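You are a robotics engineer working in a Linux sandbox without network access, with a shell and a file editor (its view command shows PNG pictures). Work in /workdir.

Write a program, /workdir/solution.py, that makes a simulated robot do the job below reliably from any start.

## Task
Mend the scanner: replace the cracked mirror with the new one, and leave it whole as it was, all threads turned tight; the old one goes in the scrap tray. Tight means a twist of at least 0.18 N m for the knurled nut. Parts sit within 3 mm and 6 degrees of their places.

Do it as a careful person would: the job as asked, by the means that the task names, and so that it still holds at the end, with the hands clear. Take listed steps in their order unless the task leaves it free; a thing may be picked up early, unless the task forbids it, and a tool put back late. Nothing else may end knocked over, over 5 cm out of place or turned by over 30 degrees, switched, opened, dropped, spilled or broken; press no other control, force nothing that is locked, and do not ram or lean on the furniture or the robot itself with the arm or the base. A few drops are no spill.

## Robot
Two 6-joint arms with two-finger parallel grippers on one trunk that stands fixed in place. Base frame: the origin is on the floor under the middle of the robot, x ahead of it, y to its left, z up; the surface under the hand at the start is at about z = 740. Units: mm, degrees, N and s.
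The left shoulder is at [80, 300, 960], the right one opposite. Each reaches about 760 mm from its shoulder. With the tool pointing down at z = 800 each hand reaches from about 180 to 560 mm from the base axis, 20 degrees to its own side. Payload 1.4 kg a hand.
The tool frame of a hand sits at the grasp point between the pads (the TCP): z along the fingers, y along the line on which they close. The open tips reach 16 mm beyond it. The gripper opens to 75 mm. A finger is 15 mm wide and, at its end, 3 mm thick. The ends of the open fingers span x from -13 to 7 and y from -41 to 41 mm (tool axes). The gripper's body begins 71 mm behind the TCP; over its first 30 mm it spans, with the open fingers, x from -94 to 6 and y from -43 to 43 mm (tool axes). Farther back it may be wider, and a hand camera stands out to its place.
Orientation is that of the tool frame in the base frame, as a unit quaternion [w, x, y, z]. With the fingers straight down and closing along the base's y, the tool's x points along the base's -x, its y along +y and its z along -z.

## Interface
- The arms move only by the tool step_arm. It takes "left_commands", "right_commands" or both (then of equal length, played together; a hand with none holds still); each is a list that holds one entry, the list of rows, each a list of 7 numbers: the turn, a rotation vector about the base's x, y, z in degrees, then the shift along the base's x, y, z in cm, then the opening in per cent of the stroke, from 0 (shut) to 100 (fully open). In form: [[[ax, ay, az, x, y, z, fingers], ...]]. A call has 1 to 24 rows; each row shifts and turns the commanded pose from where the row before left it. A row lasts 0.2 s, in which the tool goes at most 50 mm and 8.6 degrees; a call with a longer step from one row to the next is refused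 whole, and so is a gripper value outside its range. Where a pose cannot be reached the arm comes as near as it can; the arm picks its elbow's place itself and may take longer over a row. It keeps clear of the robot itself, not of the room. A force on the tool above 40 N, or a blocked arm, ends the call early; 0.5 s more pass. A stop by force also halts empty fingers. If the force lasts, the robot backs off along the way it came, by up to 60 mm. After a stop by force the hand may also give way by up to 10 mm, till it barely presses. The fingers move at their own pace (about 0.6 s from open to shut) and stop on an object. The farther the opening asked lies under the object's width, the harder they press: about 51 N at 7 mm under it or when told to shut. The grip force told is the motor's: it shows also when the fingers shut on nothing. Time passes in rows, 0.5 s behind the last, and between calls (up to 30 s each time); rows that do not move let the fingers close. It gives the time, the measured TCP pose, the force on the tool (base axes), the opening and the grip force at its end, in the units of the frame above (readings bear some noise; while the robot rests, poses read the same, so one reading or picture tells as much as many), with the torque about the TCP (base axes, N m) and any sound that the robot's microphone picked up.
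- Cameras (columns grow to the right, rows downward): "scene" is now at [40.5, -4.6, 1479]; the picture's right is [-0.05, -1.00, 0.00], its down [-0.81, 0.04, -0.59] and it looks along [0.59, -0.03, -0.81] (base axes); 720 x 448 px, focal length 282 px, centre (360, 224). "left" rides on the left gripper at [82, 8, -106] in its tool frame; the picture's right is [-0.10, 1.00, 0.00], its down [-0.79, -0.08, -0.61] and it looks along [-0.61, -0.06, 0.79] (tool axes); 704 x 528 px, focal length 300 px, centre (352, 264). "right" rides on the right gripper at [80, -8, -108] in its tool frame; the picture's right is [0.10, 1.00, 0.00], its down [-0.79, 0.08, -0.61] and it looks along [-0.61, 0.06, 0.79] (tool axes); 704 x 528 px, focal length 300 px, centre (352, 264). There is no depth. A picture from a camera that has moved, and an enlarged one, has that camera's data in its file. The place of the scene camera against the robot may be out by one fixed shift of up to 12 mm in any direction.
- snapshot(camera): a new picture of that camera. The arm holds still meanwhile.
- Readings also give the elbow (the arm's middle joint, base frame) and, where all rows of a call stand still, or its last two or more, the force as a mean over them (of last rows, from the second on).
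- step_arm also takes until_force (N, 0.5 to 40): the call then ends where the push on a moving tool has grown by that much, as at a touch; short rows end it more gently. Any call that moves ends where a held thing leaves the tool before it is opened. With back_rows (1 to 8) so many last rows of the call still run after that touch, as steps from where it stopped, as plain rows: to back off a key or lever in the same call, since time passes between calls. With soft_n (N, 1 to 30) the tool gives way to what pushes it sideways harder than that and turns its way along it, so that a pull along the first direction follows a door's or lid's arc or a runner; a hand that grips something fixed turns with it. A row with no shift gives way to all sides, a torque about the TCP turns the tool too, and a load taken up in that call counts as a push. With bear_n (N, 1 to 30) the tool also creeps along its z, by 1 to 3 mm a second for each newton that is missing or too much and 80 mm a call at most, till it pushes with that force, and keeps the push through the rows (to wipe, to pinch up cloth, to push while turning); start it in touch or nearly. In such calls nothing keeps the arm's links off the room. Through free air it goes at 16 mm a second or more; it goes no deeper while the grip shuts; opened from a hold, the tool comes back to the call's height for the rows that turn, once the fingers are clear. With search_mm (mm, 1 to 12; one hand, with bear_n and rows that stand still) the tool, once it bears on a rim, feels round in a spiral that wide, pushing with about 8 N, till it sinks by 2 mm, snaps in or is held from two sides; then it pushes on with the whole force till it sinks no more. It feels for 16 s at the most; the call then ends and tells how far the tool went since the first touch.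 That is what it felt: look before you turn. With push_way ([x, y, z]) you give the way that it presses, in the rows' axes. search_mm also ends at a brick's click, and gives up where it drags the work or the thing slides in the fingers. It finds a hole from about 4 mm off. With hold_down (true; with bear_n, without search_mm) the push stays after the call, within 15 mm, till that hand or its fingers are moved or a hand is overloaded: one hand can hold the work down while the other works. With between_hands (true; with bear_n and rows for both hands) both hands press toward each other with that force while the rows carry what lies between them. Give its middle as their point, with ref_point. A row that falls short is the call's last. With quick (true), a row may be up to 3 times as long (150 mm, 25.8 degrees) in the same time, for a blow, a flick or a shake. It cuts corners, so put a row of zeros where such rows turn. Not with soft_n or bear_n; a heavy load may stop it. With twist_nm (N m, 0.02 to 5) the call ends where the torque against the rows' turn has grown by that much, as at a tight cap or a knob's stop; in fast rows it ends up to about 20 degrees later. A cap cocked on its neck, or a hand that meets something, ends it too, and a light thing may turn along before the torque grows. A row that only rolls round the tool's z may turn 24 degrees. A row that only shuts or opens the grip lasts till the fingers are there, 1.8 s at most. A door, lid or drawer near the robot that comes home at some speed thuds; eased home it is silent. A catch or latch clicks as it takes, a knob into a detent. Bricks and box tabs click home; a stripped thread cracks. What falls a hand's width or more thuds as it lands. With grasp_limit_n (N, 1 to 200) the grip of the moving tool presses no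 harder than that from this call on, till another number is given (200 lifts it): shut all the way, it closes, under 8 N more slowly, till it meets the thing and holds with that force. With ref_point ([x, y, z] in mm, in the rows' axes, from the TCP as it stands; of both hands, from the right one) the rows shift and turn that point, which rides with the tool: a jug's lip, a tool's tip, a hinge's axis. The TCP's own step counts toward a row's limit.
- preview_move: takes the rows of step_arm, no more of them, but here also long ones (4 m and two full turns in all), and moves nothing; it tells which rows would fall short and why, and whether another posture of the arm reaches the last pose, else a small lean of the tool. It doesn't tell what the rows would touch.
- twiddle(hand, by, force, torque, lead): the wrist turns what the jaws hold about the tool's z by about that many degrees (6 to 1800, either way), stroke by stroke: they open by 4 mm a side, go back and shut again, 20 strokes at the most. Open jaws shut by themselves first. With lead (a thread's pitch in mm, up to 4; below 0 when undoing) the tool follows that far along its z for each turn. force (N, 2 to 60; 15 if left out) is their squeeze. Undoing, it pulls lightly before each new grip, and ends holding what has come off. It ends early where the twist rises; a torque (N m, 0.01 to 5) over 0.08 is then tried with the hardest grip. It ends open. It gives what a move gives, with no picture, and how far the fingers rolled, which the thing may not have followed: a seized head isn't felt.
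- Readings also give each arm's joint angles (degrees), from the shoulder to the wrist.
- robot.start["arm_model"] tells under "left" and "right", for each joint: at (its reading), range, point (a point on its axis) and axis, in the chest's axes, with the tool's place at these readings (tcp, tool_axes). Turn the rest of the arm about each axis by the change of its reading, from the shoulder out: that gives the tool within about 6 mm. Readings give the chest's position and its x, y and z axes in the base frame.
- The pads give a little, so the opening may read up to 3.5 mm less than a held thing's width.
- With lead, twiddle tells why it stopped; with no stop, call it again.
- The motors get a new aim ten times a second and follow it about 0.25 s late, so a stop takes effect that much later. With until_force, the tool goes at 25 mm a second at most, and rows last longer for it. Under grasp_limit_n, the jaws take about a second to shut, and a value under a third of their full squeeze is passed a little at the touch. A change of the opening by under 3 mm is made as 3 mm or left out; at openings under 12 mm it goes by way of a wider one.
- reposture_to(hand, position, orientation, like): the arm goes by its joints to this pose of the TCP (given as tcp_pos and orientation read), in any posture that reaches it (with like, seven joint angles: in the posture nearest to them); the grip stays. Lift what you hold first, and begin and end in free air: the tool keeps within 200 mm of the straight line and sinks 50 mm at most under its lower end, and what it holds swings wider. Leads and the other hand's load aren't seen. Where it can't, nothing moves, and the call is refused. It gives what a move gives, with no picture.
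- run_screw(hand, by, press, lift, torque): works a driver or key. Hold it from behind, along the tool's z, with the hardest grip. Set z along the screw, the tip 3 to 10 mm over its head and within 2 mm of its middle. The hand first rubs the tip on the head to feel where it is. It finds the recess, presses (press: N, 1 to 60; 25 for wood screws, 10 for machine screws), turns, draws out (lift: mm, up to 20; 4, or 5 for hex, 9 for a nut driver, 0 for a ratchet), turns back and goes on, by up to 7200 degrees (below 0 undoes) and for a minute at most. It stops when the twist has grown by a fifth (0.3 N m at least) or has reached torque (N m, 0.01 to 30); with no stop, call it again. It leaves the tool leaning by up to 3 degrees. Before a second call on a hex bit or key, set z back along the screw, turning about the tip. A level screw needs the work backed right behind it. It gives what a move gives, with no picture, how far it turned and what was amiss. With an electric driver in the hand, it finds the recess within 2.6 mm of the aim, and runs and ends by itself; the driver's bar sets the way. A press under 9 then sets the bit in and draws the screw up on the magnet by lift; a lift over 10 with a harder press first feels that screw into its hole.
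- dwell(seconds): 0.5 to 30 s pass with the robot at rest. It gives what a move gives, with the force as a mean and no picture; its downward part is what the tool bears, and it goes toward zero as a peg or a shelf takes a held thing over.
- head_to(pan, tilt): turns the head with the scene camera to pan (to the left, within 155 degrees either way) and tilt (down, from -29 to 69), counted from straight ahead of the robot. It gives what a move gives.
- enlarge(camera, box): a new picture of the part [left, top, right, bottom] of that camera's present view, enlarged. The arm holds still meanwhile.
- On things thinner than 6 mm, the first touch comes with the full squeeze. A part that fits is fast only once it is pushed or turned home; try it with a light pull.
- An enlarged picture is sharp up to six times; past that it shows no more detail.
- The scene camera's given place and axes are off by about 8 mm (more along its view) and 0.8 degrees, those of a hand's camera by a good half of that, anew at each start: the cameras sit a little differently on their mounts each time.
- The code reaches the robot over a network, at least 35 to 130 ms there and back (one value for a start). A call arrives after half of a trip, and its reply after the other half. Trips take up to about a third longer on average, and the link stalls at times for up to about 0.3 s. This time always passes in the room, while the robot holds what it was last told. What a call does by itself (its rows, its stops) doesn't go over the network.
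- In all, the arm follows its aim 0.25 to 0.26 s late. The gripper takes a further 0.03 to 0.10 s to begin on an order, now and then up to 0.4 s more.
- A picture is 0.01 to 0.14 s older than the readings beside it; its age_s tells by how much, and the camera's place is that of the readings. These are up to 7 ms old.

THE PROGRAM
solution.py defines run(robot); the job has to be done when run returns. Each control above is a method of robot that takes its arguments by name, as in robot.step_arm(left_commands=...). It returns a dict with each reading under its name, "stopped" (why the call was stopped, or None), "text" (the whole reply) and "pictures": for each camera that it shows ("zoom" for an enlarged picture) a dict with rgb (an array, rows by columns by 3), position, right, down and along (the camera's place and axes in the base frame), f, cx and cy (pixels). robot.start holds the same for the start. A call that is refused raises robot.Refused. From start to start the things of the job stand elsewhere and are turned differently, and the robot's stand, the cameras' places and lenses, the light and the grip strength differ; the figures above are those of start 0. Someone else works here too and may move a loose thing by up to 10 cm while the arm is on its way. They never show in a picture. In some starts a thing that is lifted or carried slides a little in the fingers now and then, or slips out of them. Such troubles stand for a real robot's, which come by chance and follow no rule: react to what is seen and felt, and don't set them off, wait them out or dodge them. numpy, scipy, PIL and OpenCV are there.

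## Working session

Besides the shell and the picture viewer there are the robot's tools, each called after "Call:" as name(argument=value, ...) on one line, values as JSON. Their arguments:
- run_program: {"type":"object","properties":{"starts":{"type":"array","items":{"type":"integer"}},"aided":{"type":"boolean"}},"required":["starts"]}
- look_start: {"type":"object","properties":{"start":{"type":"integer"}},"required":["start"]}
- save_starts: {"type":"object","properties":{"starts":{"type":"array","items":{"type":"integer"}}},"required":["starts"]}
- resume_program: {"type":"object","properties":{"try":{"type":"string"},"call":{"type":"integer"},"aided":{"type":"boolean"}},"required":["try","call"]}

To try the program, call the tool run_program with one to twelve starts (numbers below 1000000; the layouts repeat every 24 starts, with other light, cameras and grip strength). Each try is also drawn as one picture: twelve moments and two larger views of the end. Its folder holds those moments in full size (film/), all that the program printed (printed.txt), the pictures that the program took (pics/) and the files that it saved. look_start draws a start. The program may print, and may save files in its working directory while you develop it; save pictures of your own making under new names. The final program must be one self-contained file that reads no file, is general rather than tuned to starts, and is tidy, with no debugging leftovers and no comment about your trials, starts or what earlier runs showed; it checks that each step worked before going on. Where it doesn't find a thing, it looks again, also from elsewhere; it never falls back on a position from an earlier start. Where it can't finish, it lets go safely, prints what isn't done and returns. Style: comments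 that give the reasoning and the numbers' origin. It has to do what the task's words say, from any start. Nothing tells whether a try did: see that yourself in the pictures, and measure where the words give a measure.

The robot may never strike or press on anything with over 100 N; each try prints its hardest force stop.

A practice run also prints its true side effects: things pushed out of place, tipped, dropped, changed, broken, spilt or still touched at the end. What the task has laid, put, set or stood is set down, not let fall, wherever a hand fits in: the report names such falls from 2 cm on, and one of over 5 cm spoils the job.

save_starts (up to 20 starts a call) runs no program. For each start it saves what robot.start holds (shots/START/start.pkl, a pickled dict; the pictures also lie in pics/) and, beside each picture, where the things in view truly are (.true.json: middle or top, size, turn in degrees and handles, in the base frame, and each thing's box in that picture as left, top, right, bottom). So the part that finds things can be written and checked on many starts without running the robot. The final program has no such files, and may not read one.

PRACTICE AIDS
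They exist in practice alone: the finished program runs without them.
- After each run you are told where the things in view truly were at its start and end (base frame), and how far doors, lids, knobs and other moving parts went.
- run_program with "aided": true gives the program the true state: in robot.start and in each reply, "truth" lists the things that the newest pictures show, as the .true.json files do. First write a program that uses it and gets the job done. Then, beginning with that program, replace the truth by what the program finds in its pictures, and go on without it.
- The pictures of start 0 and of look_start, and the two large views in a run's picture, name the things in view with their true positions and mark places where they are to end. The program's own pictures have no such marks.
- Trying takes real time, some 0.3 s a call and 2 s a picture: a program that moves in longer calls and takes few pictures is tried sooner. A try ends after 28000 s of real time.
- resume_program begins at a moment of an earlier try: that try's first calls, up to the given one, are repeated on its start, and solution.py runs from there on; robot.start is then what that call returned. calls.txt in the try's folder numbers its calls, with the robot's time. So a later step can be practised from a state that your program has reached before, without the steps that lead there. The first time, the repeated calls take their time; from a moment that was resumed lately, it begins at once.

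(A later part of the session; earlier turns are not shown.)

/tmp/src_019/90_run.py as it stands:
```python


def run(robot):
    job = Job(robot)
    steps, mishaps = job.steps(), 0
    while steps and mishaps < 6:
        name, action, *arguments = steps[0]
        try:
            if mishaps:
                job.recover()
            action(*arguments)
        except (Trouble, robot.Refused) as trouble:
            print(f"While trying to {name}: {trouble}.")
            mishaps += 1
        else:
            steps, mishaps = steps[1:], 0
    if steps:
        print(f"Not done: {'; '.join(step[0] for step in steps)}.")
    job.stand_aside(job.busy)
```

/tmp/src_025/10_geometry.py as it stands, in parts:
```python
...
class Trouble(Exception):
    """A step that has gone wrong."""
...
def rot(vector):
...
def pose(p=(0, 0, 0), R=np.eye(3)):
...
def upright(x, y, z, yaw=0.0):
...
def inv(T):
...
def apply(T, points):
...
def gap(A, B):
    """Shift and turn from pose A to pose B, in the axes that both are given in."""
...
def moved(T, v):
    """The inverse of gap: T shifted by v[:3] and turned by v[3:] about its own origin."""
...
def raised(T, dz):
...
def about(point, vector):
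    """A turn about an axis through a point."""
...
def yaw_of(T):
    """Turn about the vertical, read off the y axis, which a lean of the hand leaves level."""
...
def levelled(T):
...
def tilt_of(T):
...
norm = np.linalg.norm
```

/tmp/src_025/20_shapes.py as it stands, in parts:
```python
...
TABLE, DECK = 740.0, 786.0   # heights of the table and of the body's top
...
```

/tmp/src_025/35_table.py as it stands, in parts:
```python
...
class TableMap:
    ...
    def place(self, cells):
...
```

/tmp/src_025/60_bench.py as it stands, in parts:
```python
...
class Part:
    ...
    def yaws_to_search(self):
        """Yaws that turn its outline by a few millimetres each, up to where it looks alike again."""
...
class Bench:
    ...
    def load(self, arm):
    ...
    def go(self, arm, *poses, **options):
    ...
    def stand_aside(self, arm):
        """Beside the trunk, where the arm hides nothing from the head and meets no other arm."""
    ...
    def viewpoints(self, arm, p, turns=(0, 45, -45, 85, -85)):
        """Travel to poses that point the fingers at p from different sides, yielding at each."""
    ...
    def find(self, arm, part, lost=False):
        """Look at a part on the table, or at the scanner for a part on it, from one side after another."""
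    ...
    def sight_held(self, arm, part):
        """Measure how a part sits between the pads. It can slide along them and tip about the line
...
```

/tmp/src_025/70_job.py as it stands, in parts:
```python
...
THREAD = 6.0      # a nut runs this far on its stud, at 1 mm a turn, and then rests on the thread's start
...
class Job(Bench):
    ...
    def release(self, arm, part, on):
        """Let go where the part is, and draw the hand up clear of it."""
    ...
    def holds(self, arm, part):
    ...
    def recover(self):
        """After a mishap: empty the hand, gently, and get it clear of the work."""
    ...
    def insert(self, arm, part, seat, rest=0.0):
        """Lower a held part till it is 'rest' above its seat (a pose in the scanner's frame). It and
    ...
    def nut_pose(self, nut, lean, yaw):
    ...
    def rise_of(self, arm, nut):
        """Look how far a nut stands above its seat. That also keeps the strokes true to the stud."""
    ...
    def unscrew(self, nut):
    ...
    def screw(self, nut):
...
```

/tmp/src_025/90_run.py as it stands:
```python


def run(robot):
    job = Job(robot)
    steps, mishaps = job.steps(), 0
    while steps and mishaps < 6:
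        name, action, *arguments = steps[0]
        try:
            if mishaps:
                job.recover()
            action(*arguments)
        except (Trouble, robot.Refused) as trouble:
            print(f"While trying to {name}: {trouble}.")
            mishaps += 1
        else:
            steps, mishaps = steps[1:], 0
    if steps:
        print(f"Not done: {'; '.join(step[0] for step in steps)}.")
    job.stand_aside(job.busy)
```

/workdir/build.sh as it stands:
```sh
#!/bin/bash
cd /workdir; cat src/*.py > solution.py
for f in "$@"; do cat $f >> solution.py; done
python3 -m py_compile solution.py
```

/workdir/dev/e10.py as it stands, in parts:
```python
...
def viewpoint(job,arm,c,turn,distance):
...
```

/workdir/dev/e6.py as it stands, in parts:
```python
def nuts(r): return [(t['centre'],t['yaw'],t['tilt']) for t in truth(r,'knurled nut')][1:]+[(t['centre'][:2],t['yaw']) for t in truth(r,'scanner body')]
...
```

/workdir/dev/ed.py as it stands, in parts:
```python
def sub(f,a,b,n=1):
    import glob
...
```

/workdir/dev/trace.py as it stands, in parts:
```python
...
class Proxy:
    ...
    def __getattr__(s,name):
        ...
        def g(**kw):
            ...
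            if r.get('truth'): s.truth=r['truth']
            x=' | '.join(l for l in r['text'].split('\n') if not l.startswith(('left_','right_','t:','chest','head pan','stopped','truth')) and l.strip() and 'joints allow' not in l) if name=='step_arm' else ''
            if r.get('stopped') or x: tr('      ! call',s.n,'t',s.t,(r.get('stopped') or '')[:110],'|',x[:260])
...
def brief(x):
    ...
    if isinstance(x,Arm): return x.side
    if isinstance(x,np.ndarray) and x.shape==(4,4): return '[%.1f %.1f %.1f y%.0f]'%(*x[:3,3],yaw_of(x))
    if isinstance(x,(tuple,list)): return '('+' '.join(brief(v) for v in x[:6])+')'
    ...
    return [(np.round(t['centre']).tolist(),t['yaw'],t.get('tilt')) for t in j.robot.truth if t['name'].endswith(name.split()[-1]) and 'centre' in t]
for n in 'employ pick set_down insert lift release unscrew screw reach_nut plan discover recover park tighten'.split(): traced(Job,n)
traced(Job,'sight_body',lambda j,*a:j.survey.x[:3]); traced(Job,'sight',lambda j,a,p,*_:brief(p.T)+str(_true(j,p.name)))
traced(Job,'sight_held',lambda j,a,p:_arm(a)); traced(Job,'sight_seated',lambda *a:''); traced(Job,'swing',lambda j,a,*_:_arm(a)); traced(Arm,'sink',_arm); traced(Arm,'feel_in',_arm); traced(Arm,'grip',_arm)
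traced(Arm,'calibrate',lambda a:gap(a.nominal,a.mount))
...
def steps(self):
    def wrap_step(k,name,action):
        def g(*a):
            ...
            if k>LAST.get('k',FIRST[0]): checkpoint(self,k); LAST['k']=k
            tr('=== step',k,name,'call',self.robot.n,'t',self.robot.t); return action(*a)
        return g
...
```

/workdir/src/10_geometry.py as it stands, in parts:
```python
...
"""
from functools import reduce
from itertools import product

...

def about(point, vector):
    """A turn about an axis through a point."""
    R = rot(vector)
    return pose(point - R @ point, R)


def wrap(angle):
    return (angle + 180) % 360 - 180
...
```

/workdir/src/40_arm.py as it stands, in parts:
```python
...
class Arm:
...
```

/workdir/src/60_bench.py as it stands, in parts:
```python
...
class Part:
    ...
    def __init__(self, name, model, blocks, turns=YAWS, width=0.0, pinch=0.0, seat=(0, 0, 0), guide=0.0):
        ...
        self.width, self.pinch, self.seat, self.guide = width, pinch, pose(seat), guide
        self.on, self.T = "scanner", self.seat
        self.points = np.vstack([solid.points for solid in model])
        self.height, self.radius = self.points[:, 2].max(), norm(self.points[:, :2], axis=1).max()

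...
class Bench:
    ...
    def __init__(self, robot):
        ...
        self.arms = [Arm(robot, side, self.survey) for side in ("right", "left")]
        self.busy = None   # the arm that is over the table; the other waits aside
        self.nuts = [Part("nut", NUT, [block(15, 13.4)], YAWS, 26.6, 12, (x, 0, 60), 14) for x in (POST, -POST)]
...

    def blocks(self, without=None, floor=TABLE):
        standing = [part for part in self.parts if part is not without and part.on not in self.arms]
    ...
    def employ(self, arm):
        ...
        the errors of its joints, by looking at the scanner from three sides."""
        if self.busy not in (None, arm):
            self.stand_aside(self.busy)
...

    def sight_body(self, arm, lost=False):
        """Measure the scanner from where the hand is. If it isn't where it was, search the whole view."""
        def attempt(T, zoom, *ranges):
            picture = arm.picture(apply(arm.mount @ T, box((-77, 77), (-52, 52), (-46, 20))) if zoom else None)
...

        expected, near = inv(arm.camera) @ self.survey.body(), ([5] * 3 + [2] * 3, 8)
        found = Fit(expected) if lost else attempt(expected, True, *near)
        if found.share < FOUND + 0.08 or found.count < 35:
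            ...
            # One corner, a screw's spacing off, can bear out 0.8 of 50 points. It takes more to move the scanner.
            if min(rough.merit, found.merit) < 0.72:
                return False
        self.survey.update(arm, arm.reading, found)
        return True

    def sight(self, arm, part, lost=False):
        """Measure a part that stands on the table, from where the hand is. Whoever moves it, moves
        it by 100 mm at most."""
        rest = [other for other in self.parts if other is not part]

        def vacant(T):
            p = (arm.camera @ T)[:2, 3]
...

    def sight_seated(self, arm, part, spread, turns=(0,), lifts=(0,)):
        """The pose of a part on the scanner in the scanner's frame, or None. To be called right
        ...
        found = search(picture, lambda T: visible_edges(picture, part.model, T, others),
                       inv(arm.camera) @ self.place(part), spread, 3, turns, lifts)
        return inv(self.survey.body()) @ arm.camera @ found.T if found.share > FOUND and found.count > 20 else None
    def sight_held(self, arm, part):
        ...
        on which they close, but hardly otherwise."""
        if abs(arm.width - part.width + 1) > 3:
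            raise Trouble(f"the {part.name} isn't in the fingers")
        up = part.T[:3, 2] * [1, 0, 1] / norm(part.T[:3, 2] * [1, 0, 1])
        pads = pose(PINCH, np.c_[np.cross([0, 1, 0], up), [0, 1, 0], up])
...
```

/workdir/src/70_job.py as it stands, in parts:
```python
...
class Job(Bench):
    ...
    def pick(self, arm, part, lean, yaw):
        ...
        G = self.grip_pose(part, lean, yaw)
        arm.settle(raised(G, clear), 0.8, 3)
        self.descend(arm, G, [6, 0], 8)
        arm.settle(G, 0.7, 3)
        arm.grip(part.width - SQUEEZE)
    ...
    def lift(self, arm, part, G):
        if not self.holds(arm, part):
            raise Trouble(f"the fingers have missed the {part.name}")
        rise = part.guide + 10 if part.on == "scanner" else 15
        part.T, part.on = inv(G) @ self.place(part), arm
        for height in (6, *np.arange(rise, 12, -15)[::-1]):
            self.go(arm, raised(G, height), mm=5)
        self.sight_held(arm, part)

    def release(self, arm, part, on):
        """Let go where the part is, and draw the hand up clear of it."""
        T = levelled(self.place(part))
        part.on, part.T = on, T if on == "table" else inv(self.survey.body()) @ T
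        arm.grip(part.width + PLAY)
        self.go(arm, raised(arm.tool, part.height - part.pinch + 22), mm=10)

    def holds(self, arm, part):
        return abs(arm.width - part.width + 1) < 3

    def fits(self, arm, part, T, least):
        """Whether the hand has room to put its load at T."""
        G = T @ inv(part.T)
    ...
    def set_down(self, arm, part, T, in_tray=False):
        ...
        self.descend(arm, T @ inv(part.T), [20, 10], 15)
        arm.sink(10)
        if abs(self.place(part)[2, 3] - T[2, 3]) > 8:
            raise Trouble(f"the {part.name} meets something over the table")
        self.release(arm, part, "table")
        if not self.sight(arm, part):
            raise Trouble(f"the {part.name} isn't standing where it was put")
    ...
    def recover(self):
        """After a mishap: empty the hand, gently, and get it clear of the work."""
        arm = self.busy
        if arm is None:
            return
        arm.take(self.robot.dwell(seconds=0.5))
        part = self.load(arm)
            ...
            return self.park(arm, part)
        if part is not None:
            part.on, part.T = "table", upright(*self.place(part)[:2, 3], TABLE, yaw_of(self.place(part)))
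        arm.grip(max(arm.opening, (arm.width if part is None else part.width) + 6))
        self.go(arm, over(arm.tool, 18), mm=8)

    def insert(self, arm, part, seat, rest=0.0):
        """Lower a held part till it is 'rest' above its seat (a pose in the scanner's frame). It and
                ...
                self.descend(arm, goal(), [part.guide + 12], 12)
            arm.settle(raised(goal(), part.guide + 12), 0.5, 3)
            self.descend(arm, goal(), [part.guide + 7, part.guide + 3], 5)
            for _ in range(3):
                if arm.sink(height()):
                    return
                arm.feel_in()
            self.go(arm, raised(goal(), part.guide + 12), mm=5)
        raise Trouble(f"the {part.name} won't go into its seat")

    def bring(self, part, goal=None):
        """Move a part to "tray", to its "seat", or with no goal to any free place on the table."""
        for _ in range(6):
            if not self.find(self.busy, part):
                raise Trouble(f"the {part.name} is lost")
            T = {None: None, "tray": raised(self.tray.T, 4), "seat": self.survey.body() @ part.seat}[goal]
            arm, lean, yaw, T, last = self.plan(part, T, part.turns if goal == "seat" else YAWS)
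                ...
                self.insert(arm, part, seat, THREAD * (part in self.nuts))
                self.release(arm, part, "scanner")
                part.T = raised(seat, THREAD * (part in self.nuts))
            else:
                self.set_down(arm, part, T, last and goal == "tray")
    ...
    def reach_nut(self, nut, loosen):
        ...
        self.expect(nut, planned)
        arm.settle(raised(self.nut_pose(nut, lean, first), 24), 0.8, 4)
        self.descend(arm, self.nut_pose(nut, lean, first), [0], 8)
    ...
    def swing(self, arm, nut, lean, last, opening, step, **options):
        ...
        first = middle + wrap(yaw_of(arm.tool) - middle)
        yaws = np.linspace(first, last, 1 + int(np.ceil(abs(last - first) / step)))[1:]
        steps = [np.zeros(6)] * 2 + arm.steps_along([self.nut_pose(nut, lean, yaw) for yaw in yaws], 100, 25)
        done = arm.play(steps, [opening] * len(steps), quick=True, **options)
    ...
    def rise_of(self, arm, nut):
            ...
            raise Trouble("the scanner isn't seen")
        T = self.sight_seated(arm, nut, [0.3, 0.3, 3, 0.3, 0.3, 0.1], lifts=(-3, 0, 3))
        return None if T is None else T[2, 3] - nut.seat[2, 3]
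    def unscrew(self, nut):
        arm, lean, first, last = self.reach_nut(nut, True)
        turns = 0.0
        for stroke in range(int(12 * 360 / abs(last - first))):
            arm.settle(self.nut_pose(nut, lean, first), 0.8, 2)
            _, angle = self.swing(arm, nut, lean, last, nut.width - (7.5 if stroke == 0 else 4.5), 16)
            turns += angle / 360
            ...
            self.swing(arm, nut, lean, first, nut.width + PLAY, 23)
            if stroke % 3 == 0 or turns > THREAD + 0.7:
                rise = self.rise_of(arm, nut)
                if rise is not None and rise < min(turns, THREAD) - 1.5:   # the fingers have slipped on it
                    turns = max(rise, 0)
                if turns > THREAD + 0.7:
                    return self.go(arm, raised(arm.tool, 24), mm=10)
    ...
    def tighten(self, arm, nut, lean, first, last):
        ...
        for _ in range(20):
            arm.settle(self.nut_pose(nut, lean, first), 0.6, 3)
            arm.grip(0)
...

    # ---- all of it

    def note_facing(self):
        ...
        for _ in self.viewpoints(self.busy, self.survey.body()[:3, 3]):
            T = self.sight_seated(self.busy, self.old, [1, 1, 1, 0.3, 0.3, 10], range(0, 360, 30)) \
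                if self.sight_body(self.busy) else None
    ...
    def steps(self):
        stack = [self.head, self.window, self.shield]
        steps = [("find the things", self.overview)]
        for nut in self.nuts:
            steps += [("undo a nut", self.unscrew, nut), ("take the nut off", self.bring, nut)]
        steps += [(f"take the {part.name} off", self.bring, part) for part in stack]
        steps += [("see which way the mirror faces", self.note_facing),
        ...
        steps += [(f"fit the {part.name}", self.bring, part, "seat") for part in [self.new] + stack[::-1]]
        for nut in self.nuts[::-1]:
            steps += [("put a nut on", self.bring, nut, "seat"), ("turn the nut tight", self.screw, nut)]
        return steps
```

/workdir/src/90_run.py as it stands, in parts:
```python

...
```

```bash
cd /workdir && python3 - <<'EOF'
import sys; sys.path.insert(0,'dev')
from ed import sub
sub('10','''def about(point, vector):
    """A turn about an axis through a point."""
    R = rot(vector)
    return pose(point - R @ point, R)


''','')
# --- bench
sub('60','''    def sight_body(self, arm, lost=False):
        """Measure the scanner from where the hand is. If it isn't where it was, search the whole view."""
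''','''    def fit_body(self, arm, lost=False):
        """The scanner's Fit in that arm's camera, or None. If it isn't where it was, search the whole view."""
''')
sub('60','''            if min(rough.merit, found.merit) < 0.72:
                return False
        self.survey.update(arm, arm.reading, found)
        return True
''','''            if min(rough.merit, found.merit) < 0.72:
                return None
        return found

    def sight_body(self, arm, lost=False):
        """Measure the scanner, and with it the arm, from where the hand is."""
        found = self.fit_body(arm, lost)
        if found is not None:
            self.survey.update(arm, arm.reading, found)
        return found is not None
''')
sub('60','''        expected, near = inv(arm.camera) @ self.survey.body(), ([5] * 3 + [2] * 3, 8)
''','''        arm.rest()
        expected, near = inv(arm.camera) @ self.survey.body(), ([5] * 3 + [2] * 3, 8)
''')
sub('60','''        if abs(arm.width - part.width + 1) > 3:
            raise Trouble(f"the {part.name} isn't in the fingers")
''','''        if not self.holds(arm, part):
            raise Trouble(f"the {part.name} isn't in the fingers")
''')
sub('60','''    def blocks(self, without=None, floor=TABLE):''','''    def holds(self, arm, part):
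        """The pads give, so the opening reads a millimetre or two under the width of what they hold."""
        return abs(arm.width - part.width + 1) < 3

    def blocks(self, without=None, floor=TABLE):''')
sub('70','''    def holds(self, arm, part):
        return abs(arm.width - part.width + 1) < 3

''','')
sub('60','''        self.on, self.T = "scanner", self.seat
''','''        self.on, self.T = "scanner", self.seat
        self.astray = False   # it has fallen, or wasn't found where it belongs
''')
sub('60','''    def sight_seated(self, arm, part, spread, turns=(0,), lifts=(0,)):''','''    def find_seated(self, arm, part, here=False, **ranges):
        """Look at a part in or on its seat from one side after another, beginning 'here' or at the
        first viewpoint. Yields its pose in the scanner's frame each time that it is seen."""
        for _ in chain([None] * here, self.viewpoints(arm, apply(self.place(part), (0, 0, part.height / 2)))):
            if self.sight_body(arm):
                T = self.sight_seated(arm, part, [1.5, 1.5, 2, 1.5, 1.5, 8], **ranges)
                if T is not None:
                    yield T

    def sight_seated(self, arm, part, spread, turns=(0,), lifts=(0,)):''')
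sub('10','import product','import chain, product')
# --- job
sub('70','''        arm.settle(raised(G, clear), 0.8, 3)''','''        arm.settle(raised(G, clear), 0.8)''')
sub('70','''        arm.settle(G, 0.7, 3)''','''        arm.settle(G, 0.7)''')
sub('70','''        rise = part.guide + 10 if part.on == "scanner" else 15
        part.T, part.on = inv(G) @ self.place(part), arm
        for height in (6, *np.arange(rise, 12, -15)[::-1]):
            self.go(arm, raised(G, height), mm=5)
        self.sight_held(arm, part)
''','''        seat = part.T if part.on == "scanner" else None
        part.T, part.on = inv(G) @ self.place(part), arm
        self.go(arm, raised(G, 10), mm=4)
        if seat is not None:
            found = self.fit_body(arm)
            if found is None or (arm.camera @ found.T @ seat)[2, 3] - DECK - seat[2, 3] > 4:
                self.go(arm, G, mm=4)
                self.release(arm, part, "scanner", seat)
                raise Trouble(f"the {part.name} doesn't seem to come away from the scanner")
            for height in np.arange(part.guide + 10, 16, -15)[::-1]:
                self.go(arm, raised(G, height), mm=5)
        self.sight_held(arm, part)
''')
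sub('70','''    def release(self, arm, part, on):
        """Let go where the part is, and draw the hand up clear of it."""
        T = levelled(self.place(part))
        part.on, part.T = on, T if on == "table" else inv(self.survey.body()) @ T
''','''    def release(self, arm, part, on, T):
        """Let go of a part that has come to stand at T, and draw the hand up clear of it."""
        part.on, part.T = on, T
''')
sub('70','''        arm.sink(10)
''','''        arm.sink(10, 4)
''')
sub('70','''        self.release(arm, part, "table")
''','''        self.release(arm, part, "table", levelled(self.place(part)))
''')
sub('70','''        if part is not None:
            part.on, part.T = "table", upright(*self.place(part)[:2, 3], TABLE, yaw_of(self.place(part)))
''','''        if part is not None:
            part.on, part.T, part.astray = "table", self.place(part), True
''')
sub('70','''part.guide + 12), 0.5, 3)''','''part.guide + 12), 0.5)''')
sub('70','''            for _ in range(3):
                if arm.sink(height()):
                    return
                arm.feel_in()
''','''            for push in (5, 9, 9):
                if arm.sink(height(), push):
                    return self.release(arm, part, "scanner", raised(seat, rest))
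                if push > 5:
                    arm.feel_in()
''')
sub('70','''    def bring(self, part, goal=None):
        """Move a part to "tray", to its "seat", or with no goal to any free place on the table."""
        for _ in range(6):
            if not self.find(self.busy, part):
                raise Trouble(f"the {part.name} is lost")
''','''    def check_seat(self, arm, part):
        """Look whether a part sits well within the task's 3 mm and 6 degrees of where it was put.
        One view may err, so it is only taken to be wrong when two agree on that."""
        meant, wrong = part.T, []
        for T in self.find_seated(arm, part, True, lifts=(0, 4)):
            miss = gap(meant, T)
            if norm(miss[:2]) < 2.2 and miss[2] < 1.8 and tilt_of(T) < 3 and (abs(miss[5]) < 3 or part is not self.new):
                return
            wrong.append(miss)
            if len(wrong) == 2:
                part.T = moved(meant, np.mean(wrong, 0))
                raise Trouble(f"the {part.name} doesn't sit right")
        part.astray = True
        raise Trouble(f"the {part.name} isn't seen in its seat")

    def locate(self, part):
        """Look at a part before taking it. One that has fallen may be in or on its seat, or near by."""
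        last = self.place(part)
        if part.astray and norm((inv(self.survey.body() @ part.seat) @ last)[:2, 3]) < 40:
            part.on, part.T = "scanner", upright(*part.seat[:3, 3], yaw_of(inv(self.survey.body()) @ last))
            for T in self.find_seated(self.busy, part, turns=part.yaws_to_search(), lifts=range(0, part.guide + 3, 3)):
                part.T, part.astray = T, False
                return
        if part.astray:
            part.on, part.T = "table", upright(*last[:2, 3], TABLE, yaw_of(last))
        if not self.find(self.busy, part):
            raise Trouble(f"the {part.name if part.on == 'table' else 'scanner'} is lost")
        part.astray = False

    def bring(self, part, goal=None):
        """Move a part to "tray", to its "seat", or with no goal to any free place on the table."""
        for _ in range(6):
            self.locate(part)
''')
sub('70','''                self.release(arm, part, "scanner")
                part.T = raised(seat, THREAD * (part in self.nuts))
''','''                self.check_seat(arm, part)
''')
sub('70','''24), 0.8, 4)''','''24), 0.8)''')
sub('70','''        yaws = np.linspace(first, last, 1 + int(np.ceil(abs(last - first) / step)))[1:]
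''','''        # Only the wrist's roll is light enough to turn by 'step' a row; the other joints get 4 degrees.
        path = [posture(arm.base, self.nut_pose(nut, lean, yaw))[0][:5] for yaw in np.linspace(first, last, 12)]
        rows = max(abs(last - first) / step, abs(np.diff(path, axis=0)).max(1).sum() / 4)
        yaws = np.linspace(first, last, 1 + int(np.clip(np.ceil(rows), 1, 20)))[1:]
''')
sub('70','''        turns = 0.0
        for stroke in range(int(12 * 360 / abs(last - first))):
            arm.settle(self.nut_pose(nut, lean, first), 0.8, 2)
            _, angle''','''        turns = nut.T[2, 3] - nut.seat[2, 3]
        for stroke in range(int(12 * 360 / abs(last - first))):
            arm.settle(self.nut_pose(nut, lean, first), 0.8, 2)
            _, angle''')
sub('70','''            if stroke % 3 == 0 or turns > THREAD + 0.7:
                rise = self.rise_of(arm, nut)
                if rise is not None and rise < min(turns, THREAD) - 1.5:   # the fingers have slipped on it
                    turns = max(rise, 0)
                if turns > THREAD + 0.7:''','''            if stroke % 3 == 0 or turns > THREAD + 1:
                rise = self.rise_of(arm, nut)
                if rise is not None and rise < min(turns, THREAD) - 1.2:   # the fingers have slipped on it
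                    turns = max(rise, 0)
                if turns > THREAD + 1:''')
sub('70','''        turns = 0.0
        for stroke in range(int(12 * 360 / abs(last - first))):
            arm.settle(self.nut_pose(nut, lean, first), 0.8, 2)
            free, angle''','''        turns = THREAD - (nut.T[2, 3] - nut.seat[2, 3])
        for stroke in range(int(12 * 360 / abs(last - first))):
            arm.settle(self.nut_pose(nut, lean, first), 0.8, 2)
            free, angle''')
sub('70','''first), 0.6, 3)''','''first), 0.6)''')
sub('70','''    # ---- all of it
''','''    def take_nut_off(self, nut):
        if nut.astray:
            self.locate(nut)
        if nut.on == "scanner":
            self.unscrew(nut)
        self.bring(nut)

    def put_nut_on(self, nut):
        if nut.astray:
            self.locate(nut)
        if nut.on != "scanner" or nut.T[2, 3] - nut.seat[2, 3] > THREAD + 1.8:
            self.bring(nut, "seat")
        self.screw(nut)

    # ---- all of it
''')
sub('70','''        steps = [("find the things", self.overview)]
        for nut in self.nuts:
            steps += [("undo a nut", self.unscrew, nut), ("take the nut off", self.bring, nut)]
''','''        steps = [("find the things", self.overview)]
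        steps += [("take a nut off", self.take_nut_off, nut) for nut in self.nuts]
''')
sub('70','''        for nut in self.nuts[::-1]:
            steps += [("put a nut on", self.bring, nut, "seat"), ("turn the nut tight", self.screw, nut)]
        return steps
''','''        return steps + [("put a nut on and turn it tight", self.put_nut_on, nut) for nut in self.nuts[::-1]]
''')
sub('dev/trace.py','''tr('=== step',k,name,'call',self.robot.n,'t',self.robot.t); return action(*a)''','''tr('=== step',k,name,'call',self.robot.n,'t',self.robot.t); action(*a)
            if a: tr('TRUTH',_true(self,a[0].name),_true(self,'body'))''')
sub('dev/trace.py',"recover park tighten'","recover park tighten check_seat'")
sub('dev/trace.py',"traced(Job,'sight_seated',lambda *a:'')","traced(Job,'sight_seated',lambda *a:'')")
sub('dev/trace.py',"return '[%.1f %.1f %.1f y%.0f]'%(*x[:3,3],yaw_of(x))","return '[%.1f %.1f %.1f y%.1f t%.1f]'%(*x[:3,3],yaw_of(x),tilt_of(x))")
sub('dev/trace.py',"and 'joints allow' not in l)","and 'joints allow' not in l and 'stops so far' not in l)")
EOF
./build.sh dev/trace.py
```

```text
(no output)
```

Call:
run_program(starts=[29], aided=true)

```text
start 29: the program ran to its end; ended at 2192 s after 1116 calls; force stops 0; side effects: none; picture: runs/026_start29/film.png
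truly, at the start (base frame, mm): scanner body middle [487.0, 30.0, 800.0], turned -178.0 degrees; mirror middle [520.0, -178.0, 764.0], turned 131.0 degrees; light shield middle [487.0, 30.0, 795.0], turned -178.0 degrees; scanner window middle [487.0, 30.0, 812.0], turned -178.0 degrees; laser head middle [487.0, 30.0, 854.0], turned -178.0 degrees; knurled nut middle [539.0, 32.0, 854.0], turned -178.0 degrees; knurled nut middle [435.0, 29.0, 854.0], turned -178.0 degrees; cracked mirror middle [487.0, 30.0, 810.0], turned -178.0 degrees; scan scrap top [607.0, 251.0, 744.0], turned -64.0 degrees; scrap tray middle [607.0, 251.0, 755.0], turned -64.0 degrees
truly, at the end (base frame, mm): scanner body middle [488.0, 31.0, 800.0], turned -176.0 degrees; scanner window middle [489.0, 31.0, 812.0], turned -174.0 degrees; laser head middle [488.0, 31.0, 854.0], turned -176.0 degrees; knurled nut middle [540.0, 35.0, 854.0], turned -150.0 degrees; knurled nut middle [436.0, 28.0, 854.0], turned 76.0 degrees; cracked mirror middle [614.0, 252.0, 768.0], turned -75.0 degrees; scan scrap top [607.0, 251.0, 744.0], turned -64.0 degrees
While trying to take a nut off: a nut won't come off.
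A nut is tight: the twist read 0.39 N m.
A nut is tight: the twist read 0.40 N m.
calls 1116 t 2192.2
```

```bash
cd /workdir && grep -n "=== step\|TROUBLE\|TRUTH\|reach_nut.*=" runs/026_start29/trace.txt | cut -c1-200; grep "sight_seated" runs/026_start29/trace.txt | sed 's/(.*}//; s/ *< sight_seated//' | cut -c1-70 | paste - - -
```

```text
1:=== step 0 find the things call 0 t 0
25:=== step 1 take a nut off call 32 t 61.0
33: < reach_nut nut True  = (left 35 -77.7 22.3) 
150:TRUTH [([428.0, 130.0, 747.0], -85.0, 0), ([437.0, 28.0, 854.0], -176.0, 0)] [([488.0, 32.0, 800.0], -176.0, 0)]
151:=== step 2 take a nut off call 196 t 461.2
159: < reach_nut nut True  = (left 20 -113.9 46.1) 
254:!!! TROUBLE a nut won't come off
257:=== step 2 take a nut off call 327 t 804.6
265: < reach_nut nut True  = (left 20 -113.9 46.1) 
336:TRUTH [([428.0, 130.0, 747.0], -85.0, 0), ([354.0, 27.0, 747.0], 101.0, 0)] [([488.0, 31.0, 800.0], -176.0, 0)]
337:=== step 3 take the laser head off call 428 t 1000.2
362:TRUTH [([415.0, 262.0, 756.0], -151.0, 0)] [([488.0, 31.0, 800.0], -176.0, 0)]
363:=== step 4 take the window off call 463 t 1044.6
388:TRUTH [([415.0, 365.0, 766.0], -138.0, 0)] [([488.0, 31.0, 800.0], -176.0, 0)]
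389:=== step 5 take the light shield off call 495 t 1088.7
414:TRUTH [([491.0, 188.0, 749.0], 170.0, 0)] [([488.0, 31.0, 800.0], -176.0, 0)]
415:=== step 6 see which way the mirror faces call 531 t 1137.1
420:=== step 7 put the cracked mirror in the scrap tray call 536 t 1143.1
468:TRUTH [([520.0, -178.0, 764.0], 131.0, 0), ([614.0, 252.0, 768.0], -75.0, 0)] [([488.0, 31.0, 800.0], -176.0, 0)]
469:=== step 8 fit the new mirror call 604 t 1241.4
547:TRUTH [([488.0, 31.0, 810.0], -177.0, 0), ([614.0, 252.0, 768.0], -75.0, 0)] [([488.0, 31.0, 800.0], -176.0, 0)]
548:=== step 9 fit the light shield call 701 t 1398.1
580:TRUTH [([488.0, 32.0, 795.0], -179.0, 0)] [([488.0, 31.0, 800.0], -176.0, 0)]
581:=== step 10 fit the window call 739 t 1449.0
615:TRUTH [([489.0, 32.0, 812.0], -174.0, 0)] [([488.0, 31.0, 800.0], -176.0, 0)]
616:=== step 11 fit the laser head call 778 t 1499.4
649:TRUTH [([489.0, 31.0, 854.0], -175.0, 0)] [([488.0, 31.0, 800.0], -176.0, 0)]
650:=== step 12 put a nut on and turn it tight call 816 t 1548.6
689: < reach_nut nut False  = (left 15 44.9 -105.1) 
750:TRUTH [([428.0, 130.0, 747.0], -85.0, 0), ([436.0, 27.0, 854.0], 76.0, 0)] [([488.0, 31.0, 800.0], -176.0, 0)]
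751:=== step 13 put a nut on and turn it tight call 945 t 1792.2
792: < reach_nut nut False  = (left 35 21.8 -68.2) 
889:TRUTH [([540.0, 35.0, 854.0], -150.0, 0), ([436.0, 28.0, 854.0], 76.0, 0)] [([488.0, 31.0, 800.0], -176.0, 0)]
 left nut  = [51.9 0.5 60.1 y-0.0 t0.1] 	 left nut  = [51.7 1.6 61.5 y0.0 t0.1] 	 left nut  = [51.8 1.8 62.5 y0.0 t0.0] 
 left nut  = [52.1 -2.6 61.8 y0.0 t0.2] 	 left nut  = [52.0 -0.6 63.4 y-0.0 t0.1] 	 left nut  = [51.7 0.5 64.4 y-0.0 t0.1] 
 left nut  = [51.8 -0.0 65.2 y-0.0 t0.2] 	 left nut  = [51.7 -0.0 65.9 y-0.0 t0.1] 	 left nut  = [52.3 0.6 66.1 y0.0 t0.1] 
 left nut  = [52.1 -0.0 66.0 y0.0 t0.1] 	 left nut  = [-52.3 -1.3 59.6 y-0.0 t0.1] 	 left nut  = [-53.4 -2.8 59.9 y0.0 t0.2] 
 left nut  = [-53.0 -2.1 61.8 y-0.0 t0.2] 	 left nut  = [-53.3 -2.2 62.9 y0.0 t0.2] 	 left nut  = [-53.3 -2.2 64.3 y-0.0 t0.3] 
 left nut  = [-51.6 -0.3 66.0 y0.0 t0.2] 	 left nut  = [-51.1 1.2 66.7 y0.0 t0.2] 	 left nut  = [-53.1 -2.9 64.0 y0.0 t0.3] 
 left nut  = [-50.4 2.3 67.5 y-0.0 t0.2] 	 left nut  = [-52.9 -2.6 64.2 y0.0 t0.1] 	 left nut  = [-52.1 -1.1 65.2 y-0.0 t0.1] 
 left nut  = [-51.8 -0.3 65.8 y-0.0 t0.2] 	 left nut  = [-52.8 -2.1 64.5 y-0.0 t0.2] 	 left nut  = [-52.1 -1.1 65.2 y-0.0 t0.1] 
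 left nut  = [-52.0 -0.2 65.8 y0.0 t0.2] 	 left nut  = [-52.4 -1.2 65.1 y-0.0 t0.0] 	 left cracked mirror (1 1 1 0.3 0.3 10) range(0, 360, 30)  = [0.0 0.0 
 left new mirror  = [-0.1 -0.3 -0.5 y179.0 t0.2] 	 left light shield  = [0.4 0.7 -0.4 y-0.2 t0.1] 	 left window  = [1.7 -0.8 -1.7 y-4.4 t0.5] 
 left laser head  = [0.3 0.2 51.9 y0.3 t0.5] 	 left nut  = [-54.0 0.1 67.7 y7.7 t2.1] 	 left nut  = [-49.9 1.2 62.6 y0.0 t0.1] 
 left nut  = [-51.9 0.1 63.2 y-0.0 t0.2] 	 left nut  = [-52.1 -0.2 62.2 y-0.0 t0.2] 	 left nut  = [-51.9 0.2 60.7 y0.0 t0.2] 
 left nut  = [-52.3 -0.1 59.9 y0.0 t0.2] 	 left nut  = [-50.8 0.8 58.6 y-0.0 t0.1] 	 left nut  = [52.2 -0.0 66.0 y1.2 t0.8] 
 left nut  = [51.3 -0.2 65.2 y0.0 t0.1] 	 left nut  = [50.2 -0.2 65.0 y0.0 t0.1] 	 left nut  = [50.8 0.0 64.3 y0.0 t0.1] 
 left nut  = [53.7 -0.1 63.0 y-0.0 t0.1] 	 left nut  = [51.4 0.3 62.7 y0.0 t0.2] 	 left nut  = [53.2 0.3 61.3 y-0.0 t0.2] 
 left nut  = [51.5 -0.3 61.4 y-0.0 t0.1] 	 left nut  = [53.1 -0.0 60.3 y-0.0 t0.1] 	 left nut  = [52.6 0.4 60.1 y0.0 t0.1] 
 left nut  = [52.6 0.4 60.2 y0.0 t0.1] 		
```

```bash
cd /workdir && python3 - <<'EOF'
import sys; sys.path.insert(0,'dev')
from ed import sub
sub('60','''    def sight_seated(self, arm, part, spread, turns=(0,), lifts=(0,)):''','''    def sight_seated(self, arm, part, spread, reach=0, turns=(0,), lifts=(0,)):''')
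sub('60','''spread, 3, turns, lifts)''','''spread, reach, turns, lifts)''')
sub('60','''[1.5, 1.5, 2, 1.5, 1.5, 8], **ranges)''','''[0.8, 0.8, 2, 1.5, 1.5, 8], **ranges)''')
sub('70','''[0.3, 0.3, 3, 0.3, 0.3, 0.1], lifts=(-3, 0, 3))''','''[0.2, 0.2, 3, 0.3, 0.3, 0.1], lifts=range(-4, 5, 2))''')
sub('70','''[1, 1, 1, 0.3, 0.3, 10], range(0, 360, 30))''','''[1, 1, 1, 0.3, 0.3, 10], turns=range(0, 360, 30))''')
sub('70','''            for T in self.find_seated(self.busy, part, turns=part.yaws_to_search(), lifts=range(0, part.guide + 3, 3)):
''','''            for T in self.find_seated(self.busy, part, reach=4, turns=part.yaws_to_search(),
                                      lifts=range(0, part.guide + 3, 3)):
''')
sub('70','''    def insert(self, arm''','''    def withdraw(self):
        """Leave the table with empty hands. A part for which no place is found is lowered where it is."""
        for _ in range(3):
            with suppress(Trouble, self.robot.Refused):
                self.recover()
                return self.stand_aside(self.busy)
        if self.load(self.busy) is not None:
            self.busy.sink(self.place(self.load(self.busy))[2, 3] - TABLE, 4)
        self.busy.grip(min(self.busy.width + PLAY, 75))
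        self.busy.move(over(self.busy.tool, 60), mm=8)

    def insert(self, arm''')
sub('70','''        arm = self.busy
        if arm is None:
            return
        arm.take''','''        arm = self.busy
        arm.take''')
sub('60','''        self.busy = None   # the arm that is over the table; the other waits aside''','''        self.busy = self.arms[0]   # the arm that is over the table; the other waits aside''')
sub('60','''        if self.busy not in (None, arm):''','''        if self.busy is not arm:''')
sub('10','''from functools''','''from contextlib import suppress
from functools''')
open('src/90_run.py','w').write('''

def run(robot):
    """Every step starts from what is known of the parts, so one that has failed is simply begun again."""
    job = Job(robot)
    steps, mishaps = job.steps(), 0
    while steps and mishaps < 8:
        name, action, *arguments = steps[0]
        try:
            if mishaps:
                job.recover()
            action(*arguments)
        except (Trouble, robot.Refused, ValueError) as trouble:   # ValueError: a picture that defies the arithmetic
            print(f"While trying to {name}: {trouble}.")
            mishaps += 1
        else:
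            steps, mishaps = steps[1:], 0
    job.withdraw()
    print(f"Not done: {'; '.join(step[0] for step in steps)}." if steps else "The scanner is mended.")
''')
EOF
cat > dev/rep.py <<'EOF'
"""summary of a batch: python3 dev/rep.py 027"""
import sys,glob,re
for d in sorted(glob.glob(f'/workdir/runs/{sys.argv[1]}_*')):
    L=open(d+'/trace.txt').read().split('\n'); print('##',d.split('/')[-1],open(d+'/printed.txt').read().strip().split('\n')[-1]); step=''
    for i,l in enumerate(L):
        if l.startswith('=== step'): step=l.split()[2]
        if 'TROUBLE' in l or 'feel_in' in l or 'passed its limit' in l or 'heard' in l or 'out of reach' in l or re.search('reach 110',l) and step!='0': print('  s'+step,i+1,l.strip()[:150])
EOF
./build.sh dev/trace.py
```

```text
(no output)
```

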